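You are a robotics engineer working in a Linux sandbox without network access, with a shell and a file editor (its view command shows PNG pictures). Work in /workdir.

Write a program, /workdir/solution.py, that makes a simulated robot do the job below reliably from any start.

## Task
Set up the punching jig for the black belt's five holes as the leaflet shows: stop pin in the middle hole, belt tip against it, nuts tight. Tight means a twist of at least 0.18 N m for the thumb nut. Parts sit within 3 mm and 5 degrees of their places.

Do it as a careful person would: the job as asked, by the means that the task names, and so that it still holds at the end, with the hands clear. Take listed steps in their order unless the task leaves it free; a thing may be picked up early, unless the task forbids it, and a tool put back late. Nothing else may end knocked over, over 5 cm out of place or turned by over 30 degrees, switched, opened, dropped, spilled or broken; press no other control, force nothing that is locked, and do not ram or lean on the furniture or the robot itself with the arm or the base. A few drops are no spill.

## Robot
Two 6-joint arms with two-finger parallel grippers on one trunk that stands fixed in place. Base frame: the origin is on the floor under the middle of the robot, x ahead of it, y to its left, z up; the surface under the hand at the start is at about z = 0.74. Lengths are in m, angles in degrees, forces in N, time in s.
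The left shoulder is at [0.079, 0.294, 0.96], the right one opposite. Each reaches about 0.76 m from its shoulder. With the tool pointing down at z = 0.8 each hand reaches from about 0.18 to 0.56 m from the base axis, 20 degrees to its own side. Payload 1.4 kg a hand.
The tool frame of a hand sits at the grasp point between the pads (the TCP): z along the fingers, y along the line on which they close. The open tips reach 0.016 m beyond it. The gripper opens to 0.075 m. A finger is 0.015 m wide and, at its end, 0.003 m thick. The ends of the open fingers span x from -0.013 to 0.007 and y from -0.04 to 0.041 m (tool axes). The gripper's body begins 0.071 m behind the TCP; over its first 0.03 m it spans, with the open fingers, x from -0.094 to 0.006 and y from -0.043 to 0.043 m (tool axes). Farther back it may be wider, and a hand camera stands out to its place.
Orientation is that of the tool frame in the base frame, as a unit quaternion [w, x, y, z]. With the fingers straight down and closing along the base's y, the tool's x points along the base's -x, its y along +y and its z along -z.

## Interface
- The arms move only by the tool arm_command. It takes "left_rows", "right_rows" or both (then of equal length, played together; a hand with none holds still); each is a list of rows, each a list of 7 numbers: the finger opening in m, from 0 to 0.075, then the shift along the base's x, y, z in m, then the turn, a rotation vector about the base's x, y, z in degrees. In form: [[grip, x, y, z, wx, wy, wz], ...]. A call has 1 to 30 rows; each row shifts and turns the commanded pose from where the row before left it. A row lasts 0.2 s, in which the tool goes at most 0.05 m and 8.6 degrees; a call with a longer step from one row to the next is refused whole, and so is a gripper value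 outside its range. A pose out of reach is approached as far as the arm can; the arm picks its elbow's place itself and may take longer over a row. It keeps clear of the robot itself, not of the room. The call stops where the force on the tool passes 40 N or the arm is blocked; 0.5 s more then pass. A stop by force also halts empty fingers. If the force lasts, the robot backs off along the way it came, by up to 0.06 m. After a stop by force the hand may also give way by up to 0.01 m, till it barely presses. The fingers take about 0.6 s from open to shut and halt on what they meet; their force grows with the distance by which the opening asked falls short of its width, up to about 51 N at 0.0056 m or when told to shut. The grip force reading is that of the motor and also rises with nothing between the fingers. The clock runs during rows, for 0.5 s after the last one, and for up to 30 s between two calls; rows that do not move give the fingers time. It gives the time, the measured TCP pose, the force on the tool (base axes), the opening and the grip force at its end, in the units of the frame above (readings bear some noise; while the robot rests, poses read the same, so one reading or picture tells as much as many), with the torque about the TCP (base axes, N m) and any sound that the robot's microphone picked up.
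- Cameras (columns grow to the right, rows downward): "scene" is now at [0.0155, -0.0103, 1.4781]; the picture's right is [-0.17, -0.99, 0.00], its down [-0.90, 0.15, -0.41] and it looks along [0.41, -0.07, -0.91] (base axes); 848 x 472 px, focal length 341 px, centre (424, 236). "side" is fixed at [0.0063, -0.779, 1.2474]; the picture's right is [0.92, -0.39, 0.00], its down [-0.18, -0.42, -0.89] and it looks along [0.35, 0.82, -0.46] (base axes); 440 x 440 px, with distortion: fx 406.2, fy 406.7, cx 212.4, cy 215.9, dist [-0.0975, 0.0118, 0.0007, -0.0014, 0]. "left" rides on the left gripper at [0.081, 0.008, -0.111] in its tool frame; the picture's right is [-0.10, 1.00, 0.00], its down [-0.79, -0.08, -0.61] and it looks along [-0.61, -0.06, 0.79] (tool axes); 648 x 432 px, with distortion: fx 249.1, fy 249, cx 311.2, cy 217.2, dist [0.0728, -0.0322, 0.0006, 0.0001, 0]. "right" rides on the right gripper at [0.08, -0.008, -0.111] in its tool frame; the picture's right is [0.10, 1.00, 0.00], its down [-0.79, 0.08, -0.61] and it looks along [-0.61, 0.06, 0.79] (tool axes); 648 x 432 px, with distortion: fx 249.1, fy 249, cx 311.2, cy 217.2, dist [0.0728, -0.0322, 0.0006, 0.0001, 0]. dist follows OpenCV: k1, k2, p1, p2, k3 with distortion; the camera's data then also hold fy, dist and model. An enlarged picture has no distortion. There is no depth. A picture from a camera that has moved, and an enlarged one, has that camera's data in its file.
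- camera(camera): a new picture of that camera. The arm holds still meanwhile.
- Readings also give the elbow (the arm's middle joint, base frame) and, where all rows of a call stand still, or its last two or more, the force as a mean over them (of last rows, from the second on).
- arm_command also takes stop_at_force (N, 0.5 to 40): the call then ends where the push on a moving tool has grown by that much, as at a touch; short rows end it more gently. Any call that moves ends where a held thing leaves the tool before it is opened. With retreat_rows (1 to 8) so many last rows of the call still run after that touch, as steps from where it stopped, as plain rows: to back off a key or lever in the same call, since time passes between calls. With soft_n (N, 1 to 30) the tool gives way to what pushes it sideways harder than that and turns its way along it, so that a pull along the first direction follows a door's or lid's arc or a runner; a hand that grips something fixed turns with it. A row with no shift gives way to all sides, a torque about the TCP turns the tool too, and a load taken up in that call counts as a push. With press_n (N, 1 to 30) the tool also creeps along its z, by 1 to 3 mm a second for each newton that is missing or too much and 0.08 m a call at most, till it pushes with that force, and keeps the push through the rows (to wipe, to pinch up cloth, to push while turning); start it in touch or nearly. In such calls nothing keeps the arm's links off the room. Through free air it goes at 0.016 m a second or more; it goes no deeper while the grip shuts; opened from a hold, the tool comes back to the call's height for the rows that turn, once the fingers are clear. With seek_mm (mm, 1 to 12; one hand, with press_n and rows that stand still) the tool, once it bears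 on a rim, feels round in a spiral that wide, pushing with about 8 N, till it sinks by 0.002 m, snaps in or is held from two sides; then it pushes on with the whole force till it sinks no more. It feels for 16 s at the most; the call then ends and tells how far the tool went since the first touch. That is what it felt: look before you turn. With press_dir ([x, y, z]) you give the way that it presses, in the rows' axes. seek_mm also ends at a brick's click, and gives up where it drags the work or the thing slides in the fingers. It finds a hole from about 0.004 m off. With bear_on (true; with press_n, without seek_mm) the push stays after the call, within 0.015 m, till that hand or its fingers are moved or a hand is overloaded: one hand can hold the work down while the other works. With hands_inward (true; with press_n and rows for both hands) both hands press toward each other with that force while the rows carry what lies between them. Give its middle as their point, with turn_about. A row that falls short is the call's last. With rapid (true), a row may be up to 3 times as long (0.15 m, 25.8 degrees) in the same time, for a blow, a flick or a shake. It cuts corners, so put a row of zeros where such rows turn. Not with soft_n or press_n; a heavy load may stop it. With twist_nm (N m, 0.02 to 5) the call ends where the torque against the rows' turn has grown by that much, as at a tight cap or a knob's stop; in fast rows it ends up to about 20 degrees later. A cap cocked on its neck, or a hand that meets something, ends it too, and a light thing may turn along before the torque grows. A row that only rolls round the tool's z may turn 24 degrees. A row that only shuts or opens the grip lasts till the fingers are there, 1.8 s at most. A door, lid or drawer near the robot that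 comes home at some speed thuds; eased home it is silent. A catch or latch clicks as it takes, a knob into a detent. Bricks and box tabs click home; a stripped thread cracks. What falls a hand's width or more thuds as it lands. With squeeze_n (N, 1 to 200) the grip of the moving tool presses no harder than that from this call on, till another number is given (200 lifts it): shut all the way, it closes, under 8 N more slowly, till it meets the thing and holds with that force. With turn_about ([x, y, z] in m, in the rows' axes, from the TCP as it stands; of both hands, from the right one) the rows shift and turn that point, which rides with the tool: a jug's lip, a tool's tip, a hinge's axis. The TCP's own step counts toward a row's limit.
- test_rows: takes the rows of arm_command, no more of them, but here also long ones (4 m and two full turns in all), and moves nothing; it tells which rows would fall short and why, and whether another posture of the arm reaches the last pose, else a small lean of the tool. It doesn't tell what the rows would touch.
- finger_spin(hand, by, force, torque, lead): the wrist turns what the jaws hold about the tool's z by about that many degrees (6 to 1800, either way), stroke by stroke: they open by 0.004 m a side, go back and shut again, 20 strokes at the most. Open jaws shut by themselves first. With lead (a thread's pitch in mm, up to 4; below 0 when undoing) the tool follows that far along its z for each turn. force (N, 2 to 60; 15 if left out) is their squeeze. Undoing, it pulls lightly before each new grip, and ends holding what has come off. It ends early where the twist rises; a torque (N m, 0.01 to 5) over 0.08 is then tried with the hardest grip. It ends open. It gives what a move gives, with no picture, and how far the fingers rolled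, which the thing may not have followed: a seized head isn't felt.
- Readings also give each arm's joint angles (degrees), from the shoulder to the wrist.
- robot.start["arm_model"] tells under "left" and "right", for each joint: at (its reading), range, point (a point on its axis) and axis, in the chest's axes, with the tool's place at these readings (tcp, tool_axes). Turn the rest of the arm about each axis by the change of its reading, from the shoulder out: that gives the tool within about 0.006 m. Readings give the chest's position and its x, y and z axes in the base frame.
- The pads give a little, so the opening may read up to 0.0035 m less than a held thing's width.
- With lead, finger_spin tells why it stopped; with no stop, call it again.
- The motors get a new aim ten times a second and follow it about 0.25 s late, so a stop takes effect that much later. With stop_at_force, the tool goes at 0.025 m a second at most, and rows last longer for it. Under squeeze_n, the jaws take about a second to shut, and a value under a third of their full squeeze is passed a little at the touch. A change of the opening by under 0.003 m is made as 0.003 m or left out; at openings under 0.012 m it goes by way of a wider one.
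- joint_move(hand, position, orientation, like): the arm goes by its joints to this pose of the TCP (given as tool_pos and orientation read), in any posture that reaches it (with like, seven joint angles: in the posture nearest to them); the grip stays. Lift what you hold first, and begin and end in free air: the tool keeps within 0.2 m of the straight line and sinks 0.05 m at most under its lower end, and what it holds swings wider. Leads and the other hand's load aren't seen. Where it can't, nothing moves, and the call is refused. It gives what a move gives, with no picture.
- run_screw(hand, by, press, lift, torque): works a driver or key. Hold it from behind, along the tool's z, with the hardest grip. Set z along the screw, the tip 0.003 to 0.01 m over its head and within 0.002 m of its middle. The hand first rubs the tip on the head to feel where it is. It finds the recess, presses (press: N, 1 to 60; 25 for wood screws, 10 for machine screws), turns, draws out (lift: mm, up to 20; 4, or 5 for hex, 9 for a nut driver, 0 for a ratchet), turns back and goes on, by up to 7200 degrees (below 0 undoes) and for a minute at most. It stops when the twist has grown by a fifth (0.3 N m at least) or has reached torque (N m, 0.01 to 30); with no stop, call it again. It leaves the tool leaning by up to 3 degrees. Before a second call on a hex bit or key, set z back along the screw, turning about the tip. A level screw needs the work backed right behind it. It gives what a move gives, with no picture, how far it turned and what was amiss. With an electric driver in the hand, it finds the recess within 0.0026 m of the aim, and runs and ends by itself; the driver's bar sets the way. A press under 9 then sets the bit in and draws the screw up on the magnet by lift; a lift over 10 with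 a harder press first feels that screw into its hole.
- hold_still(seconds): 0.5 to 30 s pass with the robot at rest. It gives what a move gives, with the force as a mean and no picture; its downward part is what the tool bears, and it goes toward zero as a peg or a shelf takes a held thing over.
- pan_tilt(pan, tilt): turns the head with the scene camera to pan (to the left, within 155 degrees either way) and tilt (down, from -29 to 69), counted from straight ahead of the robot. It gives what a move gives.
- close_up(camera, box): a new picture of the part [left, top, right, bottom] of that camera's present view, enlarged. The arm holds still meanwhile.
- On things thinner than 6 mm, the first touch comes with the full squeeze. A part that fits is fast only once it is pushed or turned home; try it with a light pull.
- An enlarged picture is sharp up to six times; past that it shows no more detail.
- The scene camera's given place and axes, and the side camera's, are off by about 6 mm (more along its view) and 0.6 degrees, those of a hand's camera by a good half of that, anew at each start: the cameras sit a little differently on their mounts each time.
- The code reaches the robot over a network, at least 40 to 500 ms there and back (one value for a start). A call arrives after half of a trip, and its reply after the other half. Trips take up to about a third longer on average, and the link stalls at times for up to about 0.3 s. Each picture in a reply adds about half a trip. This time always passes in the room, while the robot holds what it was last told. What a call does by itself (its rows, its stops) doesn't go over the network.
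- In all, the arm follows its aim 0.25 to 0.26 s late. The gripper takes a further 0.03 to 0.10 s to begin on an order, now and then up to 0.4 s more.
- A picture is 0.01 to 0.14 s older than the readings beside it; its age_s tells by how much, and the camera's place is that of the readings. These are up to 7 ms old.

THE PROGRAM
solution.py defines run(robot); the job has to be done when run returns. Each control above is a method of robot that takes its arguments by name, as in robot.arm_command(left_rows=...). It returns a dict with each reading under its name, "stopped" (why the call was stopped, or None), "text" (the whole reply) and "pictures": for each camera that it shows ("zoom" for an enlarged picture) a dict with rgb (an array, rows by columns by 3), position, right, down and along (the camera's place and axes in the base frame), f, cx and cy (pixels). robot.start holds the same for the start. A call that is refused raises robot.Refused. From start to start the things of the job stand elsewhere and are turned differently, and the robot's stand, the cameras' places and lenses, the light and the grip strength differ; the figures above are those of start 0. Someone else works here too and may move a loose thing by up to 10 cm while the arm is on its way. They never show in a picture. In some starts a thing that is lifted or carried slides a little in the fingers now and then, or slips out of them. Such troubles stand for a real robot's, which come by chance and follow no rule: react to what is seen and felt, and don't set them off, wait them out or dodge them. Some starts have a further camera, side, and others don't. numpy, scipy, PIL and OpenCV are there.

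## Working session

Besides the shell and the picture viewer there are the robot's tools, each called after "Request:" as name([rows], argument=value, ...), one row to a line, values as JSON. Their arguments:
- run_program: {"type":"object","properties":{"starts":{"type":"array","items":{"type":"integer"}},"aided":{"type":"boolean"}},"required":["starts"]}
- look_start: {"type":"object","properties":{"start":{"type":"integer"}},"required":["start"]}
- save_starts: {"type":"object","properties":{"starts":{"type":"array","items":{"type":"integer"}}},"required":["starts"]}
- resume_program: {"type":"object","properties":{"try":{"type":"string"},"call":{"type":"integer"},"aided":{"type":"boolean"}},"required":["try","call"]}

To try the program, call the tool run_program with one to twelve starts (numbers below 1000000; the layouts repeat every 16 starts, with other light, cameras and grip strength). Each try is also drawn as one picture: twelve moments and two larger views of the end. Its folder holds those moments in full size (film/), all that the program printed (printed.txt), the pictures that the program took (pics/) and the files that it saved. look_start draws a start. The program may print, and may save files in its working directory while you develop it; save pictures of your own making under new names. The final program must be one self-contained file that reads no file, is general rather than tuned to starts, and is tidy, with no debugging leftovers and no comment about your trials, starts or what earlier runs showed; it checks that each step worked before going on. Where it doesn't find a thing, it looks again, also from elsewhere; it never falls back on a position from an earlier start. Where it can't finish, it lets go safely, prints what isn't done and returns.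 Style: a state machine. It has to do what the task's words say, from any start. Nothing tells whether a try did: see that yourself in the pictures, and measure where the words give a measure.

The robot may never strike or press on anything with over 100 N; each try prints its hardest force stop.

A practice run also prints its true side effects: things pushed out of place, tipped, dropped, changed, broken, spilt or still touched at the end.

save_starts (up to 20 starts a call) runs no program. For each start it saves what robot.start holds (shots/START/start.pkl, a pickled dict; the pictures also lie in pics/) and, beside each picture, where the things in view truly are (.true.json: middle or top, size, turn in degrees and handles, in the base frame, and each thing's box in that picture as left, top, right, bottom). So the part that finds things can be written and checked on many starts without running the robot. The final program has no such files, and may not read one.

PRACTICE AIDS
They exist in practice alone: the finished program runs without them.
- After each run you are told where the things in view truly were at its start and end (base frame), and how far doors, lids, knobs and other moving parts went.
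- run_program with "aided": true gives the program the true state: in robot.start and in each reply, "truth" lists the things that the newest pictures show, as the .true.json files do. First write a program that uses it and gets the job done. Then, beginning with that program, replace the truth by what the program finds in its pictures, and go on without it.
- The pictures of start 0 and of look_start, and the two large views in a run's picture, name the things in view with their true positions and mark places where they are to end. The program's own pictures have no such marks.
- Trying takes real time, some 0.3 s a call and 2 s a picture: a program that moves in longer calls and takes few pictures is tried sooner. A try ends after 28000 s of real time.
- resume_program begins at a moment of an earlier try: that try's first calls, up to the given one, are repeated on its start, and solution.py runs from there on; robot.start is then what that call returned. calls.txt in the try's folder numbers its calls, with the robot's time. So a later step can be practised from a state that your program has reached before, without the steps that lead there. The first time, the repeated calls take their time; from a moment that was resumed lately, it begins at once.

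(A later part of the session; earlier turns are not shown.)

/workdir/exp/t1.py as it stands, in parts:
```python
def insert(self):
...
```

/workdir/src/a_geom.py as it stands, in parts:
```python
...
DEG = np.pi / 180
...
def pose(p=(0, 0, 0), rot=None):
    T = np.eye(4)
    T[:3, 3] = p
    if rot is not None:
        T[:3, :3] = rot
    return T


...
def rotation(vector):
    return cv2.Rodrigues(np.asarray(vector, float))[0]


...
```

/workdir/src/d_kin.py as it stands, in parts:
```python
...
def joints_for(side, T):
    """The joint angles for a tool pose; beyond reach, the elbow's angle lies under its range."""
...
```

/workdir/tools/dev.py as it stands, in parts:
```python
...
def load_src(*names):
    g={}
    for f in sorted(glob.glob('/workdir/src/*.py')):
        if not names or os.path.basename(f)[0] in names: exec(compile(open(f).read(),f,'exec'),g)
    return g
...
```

```bash
cd /workdir; grep -v " fit .* S " runs/010_start0/debug.txt | cut -c1-170 | head -230
```

```text
0 == prepare None t=0
23 == calibrate None t=11
26   settle 1 calls, left [ 0.08  0.34 -1.26 -0.11 -0.   -0.16]
27   fit 27 H finger q0.75 128 [-1.3  -0.08  4.44 -0.    0.11 -0.05]
28   fit 28 H jig q0.89 461 [-8.8   2.26 -0.7  -0.8   1.38 -5.77]
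29   settle 0 calls, left [ 0.87 -0.11 -0.43 -0.06 -0.01 -0.5 ]
30   fit 29 H finger q0.57 129 [ 0.02  0.04  0.    0.   -0.03 -0.01]
31   fit 30 H jig q0.89 419 [ 1.09 -2.68  1.89 -0.07 -0.33  0.02]
33   settle 0 calls, left [ 0.68  0.63 -0.97 -0.18  0.24  0.53]
34   fit 31 H finger q0.75 130 [-0.   -0.01 -0.01  0.01 -0.01  0.  ]
35   fit 32 H jig q0.87 609 [ 0.03  1.5  -0.33  0.04  0.14  0.34]
37   settle 1 calls, left [-0.13  0.05 -0.62 -0.03  0.08  0.06]
38   fit 33 H finger q0.77 130 [ 0.01  0.02 -0.03  0.01 -0.01 -0.01]
39   fit 34 H jig q0.87 535 [-1.39 -2.1   1.32 -0.15  0.03 -0.02]
42   settle 0 calls, left [-0.71 -0.33 -0.37  0.05 -0.29 -0.07]
44   settle 1 calls, left [-0.03  0.58 -0.5   0.04 -0.02 -0.1 ]
45   fit 35 H finger q0.78 131 [ 2.02  1.49 -0.59  0.05 -0.12 -0.08]
46   fit 36 H jig q0.90 454 [ 1.85 18.63  2.3   3.13 -1.4  -1.09]
48   settle 1 calls, left [-1.28 -0.98 -0.56  0.16  0.3   0.17]
49   fit 37 H finger q0.66 132 [-0.    0.09 -0.1  -0.01 -0.04 -0.03]
50   fit 38 H jig q0.87 508 [1.55 1.22 0.22 0.01 0.09 0.04]
52   settle 1 calls, left [-0.39  0.06  0.17 -0.17  0.04 -0.09]
53   fit 39 H finger q0.65 132 [ 0.01 -0.02 -0.05  0.01 -0.01 -0.02]
54   fit 40 H jig q0.87 619 [ 1.38  0.31  1.44  0.21 -0.32 -0.17]
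56   settle 1 calls, left [-0.75 -0.26 -1.56 -0.06  0.32  0.26]
57   fit 41 H finger q0.81 130 [-0.02  0.02 -0.01  0.01 -0.   -0.  ]
58   fit 42 H jig q0.86 606 [-1.82 -3.2   1.14 -0.08  0.27 -0.3 ]
60   settle 0 calls, left [ 0.57  0.23 -1.45  0.26  0.26  0.14]
60    cal left [-0.17 -0.46  0.35 -0.32  1.17  5.83  0.    1.31  0.7   2.28  7.47  0.   -0.75 -2.36  3.99 -0.13 -0.1  -0.12 -0.93 -1.   -0.06  0.03 -0.04 -0.    0.   -0. 
  0.    0.  ]
60    cal right [ 0.03  0.45 -0.82  3.78 -1.9   0.84  0.    0.29  0.76  1.55  8.87  0.   -2.79  0.37 -0.53 -0.03  0.09 -0.17  8.21 -1.28 -3.43 -0.01 -0.03  0.21 -0.    0.
 -0.   -0.  ]
60 == survey None t=107
71 == plan None t=107
71    plan left tilt -0 pinch [0. 0. 4.] open 0.039 final True [ -8.  49.  86.  44.  -0. -43.] [-48.  63.  58.  60.  -0. -42.]
71 == approach pad t=107
73   settle 1 calls, left [-0.82  0.25 -1.52  0.07  0.38  0.25]
74   fit 62 H pad q0.98 108 [-2.98  4.14 -2.02  0.18  0.06 -0.15]
77   settle 3 calls, left [-0.21 -0.44  0.34  0.05 -0.13 -0.15]
78   fit 63 H pad q0.99 134 [ 0.28 -0.34 -0.29  0.5   0.38  0.12]
79   settle 1 calls, left [-0.03 -0.09 -0.15  0.05 -0.13  0.07]
79 == grasp pad t=125
84   settle 5 calls, left [-1.18 -0.29 -0.37  0.01  0.03 -0.03]
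87   fit 64 H pad q0.89 98 [ 0.19 -0.21  0.21  0.47  0.4   0.04]
87 == carry pad t=133
91   settle 2 calls, left [-0.29  0.4  -0.01  0.06  0.06 -0.01]
91 == align pad t=141
93   fit 65 H jig q0.81 452 [ 0.25  0.92  0.32  0.14 -0.02  0.1 ]
93   fit 66 H pad q0.98 165 [ 0.    0.24  0.49  0.39  0.01 -0.06]
98   settle 5 calls, left [-1.04  1.03 -1.53  0.18  0.25 -0.19]
100   fit 67 H jig q0.76 543 [-1.31 -0.81  0.17  0.15 -0.04 -0.12]
100   fit 68 H pad q0.91 164 [-0.    0.01  0.1   0.05  0.    0.02]
105   settle 5 calls, left [-0.07 -1.11  0.04  0.15  0.14  0.  ]
107   fit 69 H jig q0.78 530 [ 0.75 -0.44  0.86  0.02  0.03  0.  ]
107   fit 70 H pad q0.85 166 [ 0.07  0.02  0.04  0.16 -0.    0.01]
112   settle 5 calls, left [ 0.78 -0.29  0.7  -0.2  -0.14  0.09]
114   fit 71 H jig q0.77 517 [-0.51 -0.16 -0.25  0.09 -0.03 -0.06]
114   fit 72 H pad q0.92 165 [-0.04 -0.07 -0.01 -0.17 -0.   -0.03]
119   settle 5 calls, left [-0.3   0.63 -0.06 -0.06 -0.08 -0.01]
121   fit 73 H jig q0.79 504 [-0.44  0.87 -0.31  0.05  0.02  0.04]
121   fit 74 H pad q0.94 162 [-0.01  0.07  0.12 -0.14  0.    0.  ]
126   settle 5 calls, left [ 0.25  0.45 -0.32  0.04  0.18  0.1 ]
126 opening 0.0239 force 51.0
127    down aim 11.8 is [-0.07 -0.35 11.83] [-1.5  1.8  0.4] None
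128    down aim 10.3 is [-0.2   0.06 10.74] [-0.1  0.7  0.6] None
129    down aim 8.8 is [-0.73  0.08  8.16] [-2.1  3.1 -0.4] None
130    down aim 7.3 is [-0.64  0.08  8.16] [0.5 0.7 0.4] None
131    down aim 5.8 is [-0.77  0.09  6.17] [-1.  -0.6  0.7] None
132    down aim 4.3 is [-0.69  0.1   5.08] [0.5 0.5 0.3] None
133    down aim 2.8 is [-0.71  0.21  3.59] [-0.8  0.4  0.5] None
134    down aim 1.3 is [-0.53  0.33  2.  ] [ 0.2 -0.9  0.7] None
135    down aim -0.2 is [-0.66  0.64  0.81] [ 0.5 -0.7  1.8] None
136    down aim -1.7 is [-0.67  0.64  0.52] [ 0.3 -0.2  2.9] None
137    down aim -3.2 is [-0.88  0.34 -0.18] [0.8 0.  6.1] None
138    down aim -4.7 is [-0.89  0.35 -0.48] [-0.2 -0.1  7.3] None
139    down aim -6.2 is [-1.2  -0.05 -0.58] [ 3.7 -3.4 10.4] None
140    up aim -4.7 is [-1.21  0.15 -0.57] [ 2.  -1.8  9.2] None
141    up aim -3.2 is [-1.02  0.25 -0.27] [ 1.9 -1.8  6. ] None
142    up aim -1.7 is [-1.22 -0.16  0.24] [-2.7  2.4  2.3] None
143    open [-1.45  0.95 -1.34] [0.1 0.4 0.1] 0.03
146   fit 75 H jig q0.85 427 [-0.22 -0.3   0.28 -0.08  0.02 -0.11]
147   fit 76 H pad q0.90 112 [-0.43 -1.58 -1.75 -0.67 -0.19  0.08]
147 == survey pad t=192
150   settle 0 calls, left [ 0.25  0.94  1.31 -0.05  0.02  0.43]
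161 == plan pad t=203
161    plan right tilt -10 pinch [0. 0. 6.] open 0.03 final True [ 17.  33. 117.  28. -10. 104.] [ 41.  68.  46.  66.  10. -86.]
161 == approach stop pin t=203
163   settle 1 calls, left [-1.49  0.89 -0.93  0.01 -0.06 -0.13]
164   fit 95 H pin q0.77 154 [-0.88 -3.74 -1.45  0.26  0.19  0.  ]
167   settle 3 calls, left [ 0.34  0.09  0.38  0.14 -0.    0.03]
168   fit 96 H pin q0.75 214 [-0.37  0.49  0.22  0.05  0.39 -0.  ]
170   settle 2 calls, left [ 0.07 -0.3   0.22  0.05  0.04 -0.13]
170 == grasp stop pin t=224
174   settle 4 calls, left [ 0.02 -0.4   0.34  0.09 -0.1  -0.12]
177   fit 97 H pin q0.66 160 [-1.05  1.55 -0.33  2.28  1.4  -0.01]
177 == carry stop pin t=232
182   settle 3 calls, left [ 1.52  0.37  1.08  0.19 -0.11 -0.1 ]
182 == align stop pin t=244
184   fit 98 H jig q0.73 909 [-0.56  2.64  0.76  0.06  0.23  0.12]
184   fit 99 H pin q0.72 201 [ 0.01  0.02  0.03  0.21  0.13 -0.  ]
189   settle 5 calls, left [-0.24  0.02  0.6   0.03 -0.09  0.03]
191   fit 100 H jig q0.70 824 [ 0.47 -0.35  0.06  0.02  0.09  0.02]
191   fit 101 H pin q0.77 201 [ 0.04 -0.07 -0.01  0.04 -0.04 -0.  ]
196   settle 5 calls, left [-1.26 -2.23 -1.75  0.02  0.12 -0.31]
198   fit 102 H jig q0.71 888 [-0.26  0.31 -0.57  0.02  0.04  0.06]
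198   fit 103 H pin q0.73 202 [-0.06 -0.01 -0.03  0.01  0.03 -0.  ]
203   settle 5 calls, left [-0.11  0.42  0.62  0.11  0.18  0.19]
205   fit 104 H jig q0.72 810 [ 0.37 -0.15  0.13 -0.    0.07 -0.08]
205   fit 105 H pin q0.73 201 [ 0.03  0.02  0.02 -0.03 -0.12  0.  ]
210   settle 5 calls, left [-0.18 -0.09 -0.44  0.09 -0.03 -0.01]
212   fit 106 H jig q0.72 826 [ 0.46 -0.11  0.36  0.01  0.05 -0.01]
212   fit 107 H pin q0.78 202 [ 0.01 -0.01  0.05  0.1   0.05 -0.  ]
212 opening 0.0146 force 50.9
213    down aim 9.7 is [ 0.35  0.27 10.52] [-2.1 -2.3 -1.1] None
214    down aim 8.2 is [ 0.26  0.67 10.03] [-1.2 -1.5  0.9] None
215    down aim 6.7 is [-0.7  -0.    7.58] [2.  1.8 0.6] None
216    down aim 5.2 is [-0.88 -0.38  6.09] [ 2.3  2.8 -0.1] None
217    down aim 3.7 is [-0.28 -0.08  5.59] [0.6 0.8 0.3] None
218    down aim 2.2 is [ 0.02 -0.07  3.79] [ 1.5  1.7 -0.1] None
219    down aim 0.7 is [0.14 0.25 3.26] [-0.4  0.4 -0.5] None
220    down aim -0.8 is [-0.24  0.25  1.69] [-2.3 -1.4  0.7] None
221    down aim -2.3 is [-0.04 -0.13 -1.7 ] [-5.  -4.6  0.3] None
222    down aim -3.8 is [ 0.17  0.17 -2.3 ] [-1.7 -1.5  0.5] None
223    down aim -5.3 is [ 0.08  0.27 -2.5 ] [0.  0.3 1.5] None
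224    down aim -6.8 is [-0.19  0.6  -2.82] [3.1 1.8 4.1] None
225    up aim -5.3 is [-0.08  0.34 -2.54] [3.4 1.8 3.5] None
226    up aim -3.8 is [ 0.07  0.39 -1.73] [6.4 5.5 0.2] None
227    up aim -2.3 is [-0.41  0.19 -1.39] [-0.5 -0.3 -0.4] None
228    open [-0.32 -0.79 -2.55] [-3.9 -3.4  0.4] 0.0204
231   fit 108 H jig q0.72 644 [ 0.38  0.81 -0.74  0.13 -0.07 -0.05]
232   fit 109 H pin q0.84 142 [ 0.08  0.01 -1.07 -0.07 -0.19  0.  ]
232 == survey stop pin t=289
236   settle 1 calls, left [ 1.4  -0.07 -0.72 -0.01 -0.16 -0.23]
246 == plan stop pin t=302
246    plan right tilt -20 pinch [97.5  0.  10. ] open 0.039 final True [ 50.  28. 125.  45.  -7.  20.] [ 38.  47.  84.  61. -16.  50.]
246 == approach belt t=302
252   settle 5 calls, left [-1.82 -0.84 -6.4   0.18  0.1  -0.35]
253   fit 123 H belt q0.98 99 [-2.71  0.64  0.56  0.1   0.21  0.23]
258   settle 5 calls, left [-0.74 -0.47  0.26 -0.18 -0.1   0.11]
259   fit 124 H belt q0.97 80 [ 0.27 -0.17  0.12  0.07  0.14 -0.01]
261   settle 2 calls, left [ 0.07 -0.16 -0.37  0.02  0.17 -0.12]
261 == grasp belt t=324
266   settle 5 calls, left [-0.35  0.01  0.3  -0.2  -0.09  0.1 ]
269   fit 125 H belt q0.98 42 [-0.17 -0.02  0.19  0.14 -0.02  0.05]
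269 == carry belt t=333
272   settle 1 calls, left [ 0.61  1.13 -0.49  0.33 -0.37 -0.06]
272 == align belt t=338
274   fit 126 H jig q0.97 81 [-1.53 -2.35 -0.44 -0.2   0.17 -0.08]
274   fit 127 H belt q0.82 90 [-0.02  0.16  0.33  0.12 -0.02  0.04]
279   settle 5 calls, left [ 0.11 -0.47  0.06  0.05 -0.01 -0.05]
281   fit 128 H jig q0.95 110 [-1.53  0.67 -0.23  0.01  0.07  0.1 ]
281   fit 129 H belt q0.77 87 [ 0.1   0.52  0.2   0.03 -0.02 -0.07]
286   settle 5 calls, left [ 0.6   0.49 -0.07  0.03 -0.08  0.14]
288   fit 130 H jig q0.97 86 [-0.13 -0.26 -0.09 -0.01 -0.    0.  ]
288   fit 131 H belt q0.70 84 [ 0.14  0.05 -0.09 -0.04 -0.02 -0.06]
288 opening 0.0249 force 31.2
289    down aim 5.6 is [-0.68  0.19  6.59] [ 0.5 -0.1  0.1] None
290    down aim 4.1 is [-0.31  0.58  5.08] [-0.3  0.   0.1] None
291    down aim 2.6 is [-0.34  0.57  3.27] [ 0.4  0.4 -0.4] None
292    down aim 1.1 is [-0.26  0.37  2.06] [-0.4  0.6  0.7] None
293    down aim -0.4 is [-0.18  0.65  0.45] [ 0.3 -0.2  0.9] None
294    down aim -1.9 is [-0.2   0.75 -0.46] [-1.  -0.3  2.2] None
295    down aim -3.4 is [-0.4   0.57 -0.54] [2.7 2.4 4.3] None
296    down aim -4.9 is [-0.2  -0.87 -0.9 ] [2.7 2.8 6.4] None
297    down aim -6.4 is [-0.5  -0.87 -1.38] [-2.1 -0.4  5.7] None
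298    up aim -4.9 is [-0.42 -0.69 -0.98] [-0.6 -1.4  4.3] None
299    up aim -3.4 is [-0.25 -0.8  -0.68] [-1.6 -0.3  2.5] None
300    up aim -1.9 is [-0.27 -0.8  -0.48] [-2.1 -1.   0.7] None
301    open [-0.81 -1.82 -1.21] [ 0.  -0.6 -2.4] 0.03
304   fit 132 H jig q0.82 313 [-0.26 -1.29 -0.06 -0.11  0.05  0.02]
305   fit 133 H belt q0.89 80 [ 0.06 -0.72 -0.72  0.34 -0.05  0.  ]
305 == survey belt t=367
307   settle 0 calls, left [ 0.84  0.04  0.17 -0.29 -0.02 -0.26]
316 == plan belt t=377
316    plan left tilt -0 pinch [ 0.  0. -3.] open 0.038 final True [-22.  18. 142.  20.  -0. -42.] [-48.  61.  57.  62.  -0. -42.]
316 == approach guide t=377
319   settle 2 calls, left [-0.07 -0.02  0.41 -0.07  0.21  0.23]
320   fit 146 H guide q0.84 549 [-2.43  2.39  0.01  0.43 -0.06  0.01]
325   settle 5 calls, left [ 0.38  0.19  0.1  -0.01 -0.09 -0.17]
326   fit 147 H guide q0.82 549 [-0.32 -1.12  0.57  0.25  0.09  0.02]
327   settle 1 calls, left [ 0.04  0.36  0.28 -0.01 -0.09 -0.16]
327 == grasp guide t=396
329   settle 2 calls, left [-0.41 -0.04  0.03 -0.09 -0.    0.  ]
332   fit 148 H guide q0.80 535 [-0.11  0.28 -0.01  0.21  0.13  0.06]
332 == carry guide t=401
335   settle 1 calls, left [ 0.54  0.34 -0.03  0.12 -0.37 -0.04]
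335 == align guide t=408
337   fit 149 H jig q0.87 211 [ 0.8   1.12  0.16  0.09 -0.1   0.21]
337   fit 150 H guide q0.81 1040 [-0.01  0.03  0.07  0.04  0.11  0.02]
342   settle 5 calls, left [-0.15 -0.63 -0.38  0.   -0.06  0.1 ]
344   fit 151 H jig q0.92 200 [ 0.14 -0.13  0.43  0.01 -0.04  0.11]
344   fit 152 H guide q0.82 1067 [-0.02  0.    0.04  0.03  0.08 -0.  ]
349   settle 5 calls, left [ 0.35  0.41  0.53 -0.41  0.11 -0.24]
351   fit 153 H jig q0.92 202 [-1.19 -0.63 -0.08 -0.07  0.04 -0.13]
351   fit 154 H guide q0.83 1069 [-0.02  0.02  0.    0.02  0.08 -0.02]
356   settle 5 calls, left [-0.17  0.06 -1.1   0.06 -0.04  0.13]
358   fit 155 H jig q0.94 209 [ 0.   -0.15  0.05 -0.04 -0.01 -0.01]
358   fit 156 H guide q0.83 1066 [-0.02  0.01  0.02  0.01  0.07 -0.02]
363   settle 5 calls, left [-0.25 -0.32 -0.81  0.21  0.21 -0.19]
365   fit 157 H jig q0.94 205 [ 0.81 -0.32  0.64 -0.02 -0.06  0.08]
365   fit 158 H guide q0.82 1065 [-0.01  0.   -0.01  0.03  0.07 -0.01]
370   settle 5 calls, left [0.06 0.36 0.16 0.   0.1  0.11]
370 opening 0.0239 force 51.2
371    down aim 38.8 is [ 0.14  0.14 39.96] [ 1.3 -2.7 -3.7] None
372    down aim 37.3 is [ 0.02  0.13 37.98] [ 5.8 -6.  -4. ] None
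373    down aim 35.8 is [ 0.12  0.23 37.19] [ 1.9 -1.5 -4.1] None
374    down aim 34.3 is [-0.1   0.65 34.92] [ 1.5 -1.5 -3.4] None
375    down aim 32.8 is [ 0.21  0.44 34.73] [-0.5  0.2 -3.7] None
376    down aim 31.3 is [-0.1   0.76 32.26] [-3.9  4.4 -3.7] None
377    down aim 27.3 is [ 0.18  0.68 28.69] [-1.4  2.9 -4.1] None
378    down aim 23.3 is [-0.23  0.39 26.41] [ 0.3  0.2 -3.3] None
379    down aim 19.3 is [-0.14  0.21 21.94] [-0.5  0.5 -3.2] None
380    down aim 15.3 is [ 0.14  0.23 18.06] [-0.3  0.4 -2.7] None
381    down aim 11.3 is [ 0.01  0.67 13.2 ] [-2.6  3.3 -3.4] None
382    down aim 7.3 is [-0.1   0.18 10.32] [-0.5 -0.1 -3.1] None
383    down aim 3.3 is [0.08 0.4  5.95] [-0.8  0.  -3.4] None
384    down aim 1.8 is [0.09 0.1  4.06] [ 0.6 -0.3 -2.2] None
385    down aim 0.3 is [-0.12  0.41  2.78] [-1.2  0.7 -3.2] None
386    down aim -1.2 is [-0.23  0.72  0.9 ] [ 1.5 -3.5 -2.3] None
387    down aim -2.7 is [-0.23  0.72  0.51] [-2.3  2.4 -2.6] None
388    down aim -4.2 is [-0.44  0.73 -0.08] [ 0.7 -1.1  1.4] None
389    down aim -5.7 is [-0.44  0.73 -0.37] [-1.7  2.2  2.8] None
390    down aim -7.2 is [-0.73  0.42 -0.46] [0.2 0.8 3.3] None
391    up aim -5.7 is [-0.82  0.22  0.04] [-1.9  1.8  1.9] None
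392    up aim -4.2 is [-0.82  0.12  0.15] [-2.5  3.  -0.4] None
393    up aim -2.7 is [-0.32  0.01  0.54] [ 1.3 -2.2 -1.1] None
394    open [0.18 1.2  0.47] [ 1.9 -1.3 -1. ] 0.0288
397   fit 159 H jig q0.55 507 [-0.37  0.08 -0.35  0.    0.02 -0.09]
398   fit 160 H guide q0.85 540 [ 0.25 -0.47 -0.08 -0.28 -0.19  0.25]
```

```bash
cd /workdir && cat > /tmp/jit.py <<'E'
import sys; sys.path.insert(0,'/workdir/tools')
from dev import *
g=load_src('a','d'); globals().update(g)
np.set_printoptions(precision=2,suppress=True,linewidth=190)
Lg=pickle.load(open('/workdir/runs/%s/log.pkl'%sys.argv[1],'rb')); h=sys.argv[2]; a,b=int(sys.argv[3]),int(sys.argv[4])
def read(o): q=o[h+'_orientation']; return pose(o[h+'_tool_pos'],Rotation.from_quat([*q[1:],q[0]]).as_matrix())
aim=read(pickle.load(open('/workdir/shots/%d/start.pkl'%int(sys.argv[1].split('start')[1]),'rb'))); last=None
for l in Lg:
    if l['name']=='arm_command' and h+'_rows' in l['args']:
        for r in l['args'][h+'_rows']: aim=pose(aim[:3,3]+r[1:4],rotation(np.array(r[4:])*DEG)@aim[:3,:3])
        R=read(l['out']); qa=joints_for(h,aim); q=joints_for(h,R)
        if a<=l['n']<=b: print(l['n'],len(l['args'][h+'_rows']),'dq',(qa-last),'err',q-qa,'mm',(R[:3,3]-aim[:3,3])*1e3,[k[:60] for k in l['out']['text'].split('\n') if not k.startswith(('left','right','clock','chest','head'))])
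        last=qa
E
python3 /tmp/jit.py 010_start0 right 178 222; python3 /tmp/jit.py 010_start0 right 246 260
```

```text
178 30 dq [  21.39   10.25  -15.87    9.5    22.75 -186.66] err [ 0.08 -0.52  0.45 -0.22 -0.5   0.29] mm [-0.27 -1.26  0.87] []
179 6 dq [  2.75  30.35 -56.29  25.25   0.07  -2.82] err [ 0.01  0.08 -0.54  0.34 -0.39  0.35] mm [ 1.08 -0.32  1.12] []
180 2 dq [ 0.08 -0.44  2.2  -1.84  0.22 -0.43] err [-0.12 -0.19  0.42 -0.1  -0.2   0.43] mm [ 0.14 -1.97 -0.53] []
181 2 dq [ 0.13  0.26 -0.94  0.44 -0.2  -0.07] err [-0.18 -0.11 -0.12  0.13  0.1   0.48] mm [ 1.09 -0.92  1.62] []
182 2 dq [ 0.07 -0.08  0.55 -0.23 -0.3  -0.06] err [-0.08 -0.22  0.32  0.    0.03  0.48] mm [-0.45 -1.27  0.47] []
185 3 dq [ 0.18  1.54 -0.72 -0.93 -0.03 -0.14] err [ 0.   -0.6   0.83 -0.33  0.04  0.42] mm [-1.02 -0.76  1.57] []
186 2 dq [-0.09  0.34 -0.43  0.29 -0.02  0.06] err [-0.05 -0.71  1.16 -0.73  0.06  0.39] mm [-0.41 -0.81  1.11] []
187 2 dq [ 0.05  0.09 -0.3   0.38 -0.03  0.02] err [-0.04  0.16 -0.64  0.55  0.1   0.37] mm [0.18 0.   1.56] []
188 2 dq [-0.02 -0.87  1.81 -1.28 -0.04  0.03] err [ 0.03  0.12 -0.18  0.3  -0.18  0.28] mm [-0.54 -0.73 -0.58] []
189 2 dq [-0.08 -0.   -0.39  0.22  0.27  0.09] err [-0.    0.34 -0.46  0.45 -0.14  0.28] mm [-0.27 -0.8  -1.2 ] []
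192 2 dq [-0.04  0.01 -0.16  0.19  0.02  0.1 ] err [-0.03  0.25 -0.22  0.18 -0.11  0.23] mm [ 0.01 -0.75 -1.38] []
193 2 dq [ 0.03  0.08 -0.22  0.25 -0.04  0.05] err [-0.05  0.14  0.05 -0.1  -0.07  0.18] mm [ 0.19 -0.68 -1.55] []
194 2 dq [ 0.02  0.1  -0.26  0.27 -0.04  0.06] err [-0.03 -0.26  0.73 -0.41 -0.09 -0.01] mm [-0.43 -1.08 -1.12] []
195 2 dq [-0.02  0.39 -0.66  0.3   0.02  0.18] err [-0.02 -0.67  1.44 -0.73 -0.1  -0.18] mm [-1.04 -1.56 -0.67] []
196 2 dq [-0.01  0.41 -0.71  0.32  0.01  0.17] err [ 0.1   0.22 -0.76  0.53 -0.2   0.01] mm [0.24 0.69 1.08] []
199 2 dq [-0.09 -0.87  2.25 -1.35  0.11 -0.17] err [ 0.01  0.53 -0.83  0.91 -0.09  0.17] mm [-0.82 -0.98 -1.13] []
200 2 dq [ 0.09 -0.36  0.18 -0.43 -0.12 -0.17] err [-0.01  0.35 -0.53  0.62  0.02  0.43] mm [-0.89 -0.86 -0.74] []
201 2 dq [ 0.01  0.15 -0.25  0.26 -0.12 -0.26] err [-0.02  0.17 -0.54  0.51  0.17  0.3 ] mm [-0.28  0.11  1.14] []
202 2 dq [ 0.01  0.17  0.03  0.11 -0.15  0.13] err [-0.01 -0.18  0.21 -0.01 -0.04  0.08] mm [-0.26 -0.47  0.53] []
203 2 dq [-0.01  0.33 -0.73  0.5   0.2   0.21] err [ 0.01 -0.45  0.84 -0.47 -0.24 -0.13] mm [-0.16 -0.91 -0.08] []
206 2 dq [-0.11  0.56 -1.15  0.83  0.34  0.25] err [-0.02 -0.18  0.03 -0.07 -0.05  0.22] mm [0.58 0.14 1.43] []
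207 2 dq [ 0.02 -0.31  0.88 -0.43 -0.2  -0.35] err [-0.02  0.2  -0.11  0.14  0.2   0.11] mm [-0.76 -0.17 -0.96] []
208 2 dq [-0.   -0.41  0.18 -0.24 -0.26  0.11] err [-0.    0.31 -0.43  0.42  0.14  0.1 ] mm [-0.69 -0.13 -0.65] []
209 2 dq [-0.02 -0.13  0.36 -0.3   0.05  0.01] err [ 0.01  0.45 -0.79  0.72  0.09  0.09] mm [-0.61 -0.05 -0.33] []
210 2 dq [-0.02 -0.14  0.37 -0.31  0.05  0.01] err [ 0.02  0.61 -1.23  1.08  0.04  0.09] mm [-0.42  0.04  0.09] []
213 2 dq [ 0.    0.1   0.15 -0.25  0.   -0.  ] err [ 0.    0.45 -1.13  0.98 -0.02 -0.02] mm [0.18 0.13 0.99] []
214 2 dq [ 0.    0.1   0.14 -0.25  0.   -0.  ] err [ 0.04  0.5  -1.46  1.26 -0.02  0.05] mm [0.08 0.53 1.99] []
215 2 dq [ 0.    0.11  0.14 -0.24  0.   -0.  ] err [ 0.04  0.34 -0.9   1.02  0.04  0.07] mm [-0.92 -0.17  0.98] []
216 2 dq [ 0.    0.11  0.13 -0.24  0.   -0.  ] err [ 0.02  0.18 -0.59  0.87  0.04  0.09] mm [-1.12 -0.57  0.98] []
217 2 dq [ 0.    0.11  0.13 -0.24  0.   -0.  ] err [ 0.03  0.26 -1.02  1.16 -0.07  0.07] mm [-0.52 -0.28  1.98] []
218 2 dq [ 0.    0.11  0.13 -0.24  0.   -0.  ] err [ 0.01  0.37 -1.15  1.2  -0.06  0.09] mm [-0.22 -0.28  1.67] []
219 2 dq [ 0.    0.11  0.12 -0.24  0.   -0.  ] err [ 0.02  0.24 -1.11  1.17 -0.02  0.07] mm [-0.12  0.02  2.67] []
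220 2 dq [ 0.    0.12  0.12 -0.23  0.   -0.  ] err [ 0.06  0.27 -1.18  1.3  -0.07  0.04] mm [-0.52  0.02  2.57] []
221 2 dq [ 0.    0.12  0.12 -0.23  0.   -0.  ] err [ 0.01  0.37 -0.93  0.97 -0.06  0.09] mm [-0.33 -0.39  0.67] []
222 2 dq [ 0.    0.12  0.11 -0.23  0.   -0.  ] err [ 0.02  0.43 -1.25  1.23 -0.07  0.08] mm [-0.13 -0.09  1.56] []
247 21 dq [119.11   5.86  -0.24   7.23  -8.1   10.89] err [-0.15 -0.36  0.12 -0.07  0.08 -0.01] mm [-0.01 -0.56  0.88] []
248 8 dq [  4.48   5.63  23.32 -22.71   1.4   -3.96] err [-0.17 -0.88 -0.87  1.49 -0.25  0.27] mm [2.03 0.17 7.2 ] []
249 2 dq [ 0.02  0.45  1.08 -1.58  0.3  -0.29] err [-0.13 -1.33 -1.97  3.1  -0.53  0.51] mm [ 3.86  1.1  13.62] []
250 2 dq [-0.04  0.49  1.07 -1.62  0.28 -0.24] err [-0.11 -1.84 -3.02  4.72 -0.82  0.75] mm [ 5.7   1.93 20.04] []
251 2 dq [-0.02  0.55  1.02 -1.63  0.29 -0.25] err [-0.08 -2.38 -4.04  6.32 -1.1   1.  ] mm [ 7.53  2.76 26.36] []
252 2 dq [-0.02  0.58  0.98 -1.62  0.29 -0.25] err [-0.06 -2.96 -5.02  7.94 -1.39  1.25] mm [ 9.37  3.59 32.68] []
254 3 dq [ 0.51  6.29  3.25 -9.56  0.39 -0.54] err [-0.6  -9.27 -8.28 17.52 -1.78  1.82] mm [13.85  3.88 73.16] []
255 3 dq [ 0.55  7.56  1.75 -9.33  0.4  -0.58] err [ -0.29 -11.76  -5.75  17.5   -2.11   1.71] mm [13.84  4.37 73.64] []
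256 2 dq [-0.35  0.05  0.07 -0.11  0.32  0.15] err [ -0.32 -11.77  -5.67  17.45  -1.88   1.69] mm [13.22  4.47 73.22] []
257 2 dq [ 0.04 -0.05 -0.05  0.09 -0.23  0.01] err [ -0.59 -11.7   -5.7   17.41  -1.69   1.74] mm [13.51  4.16 73.  ] []
258 2 dq [ 0.28 -0.04  0.01  0.03 -0.19 -0.07] err [ -0.79 -11.61  -5.84  17.36  -1.53   1.89] mm [14.3   4.65 72.78] []
260 2 dq [ 0.14 -0.08  0.13  0.05 -0.17 -0.09] err [ -0.66 -11.44  -5.96  17.4   -1.48   1.7 ] mm [13.81  5.31 72.35] []
```

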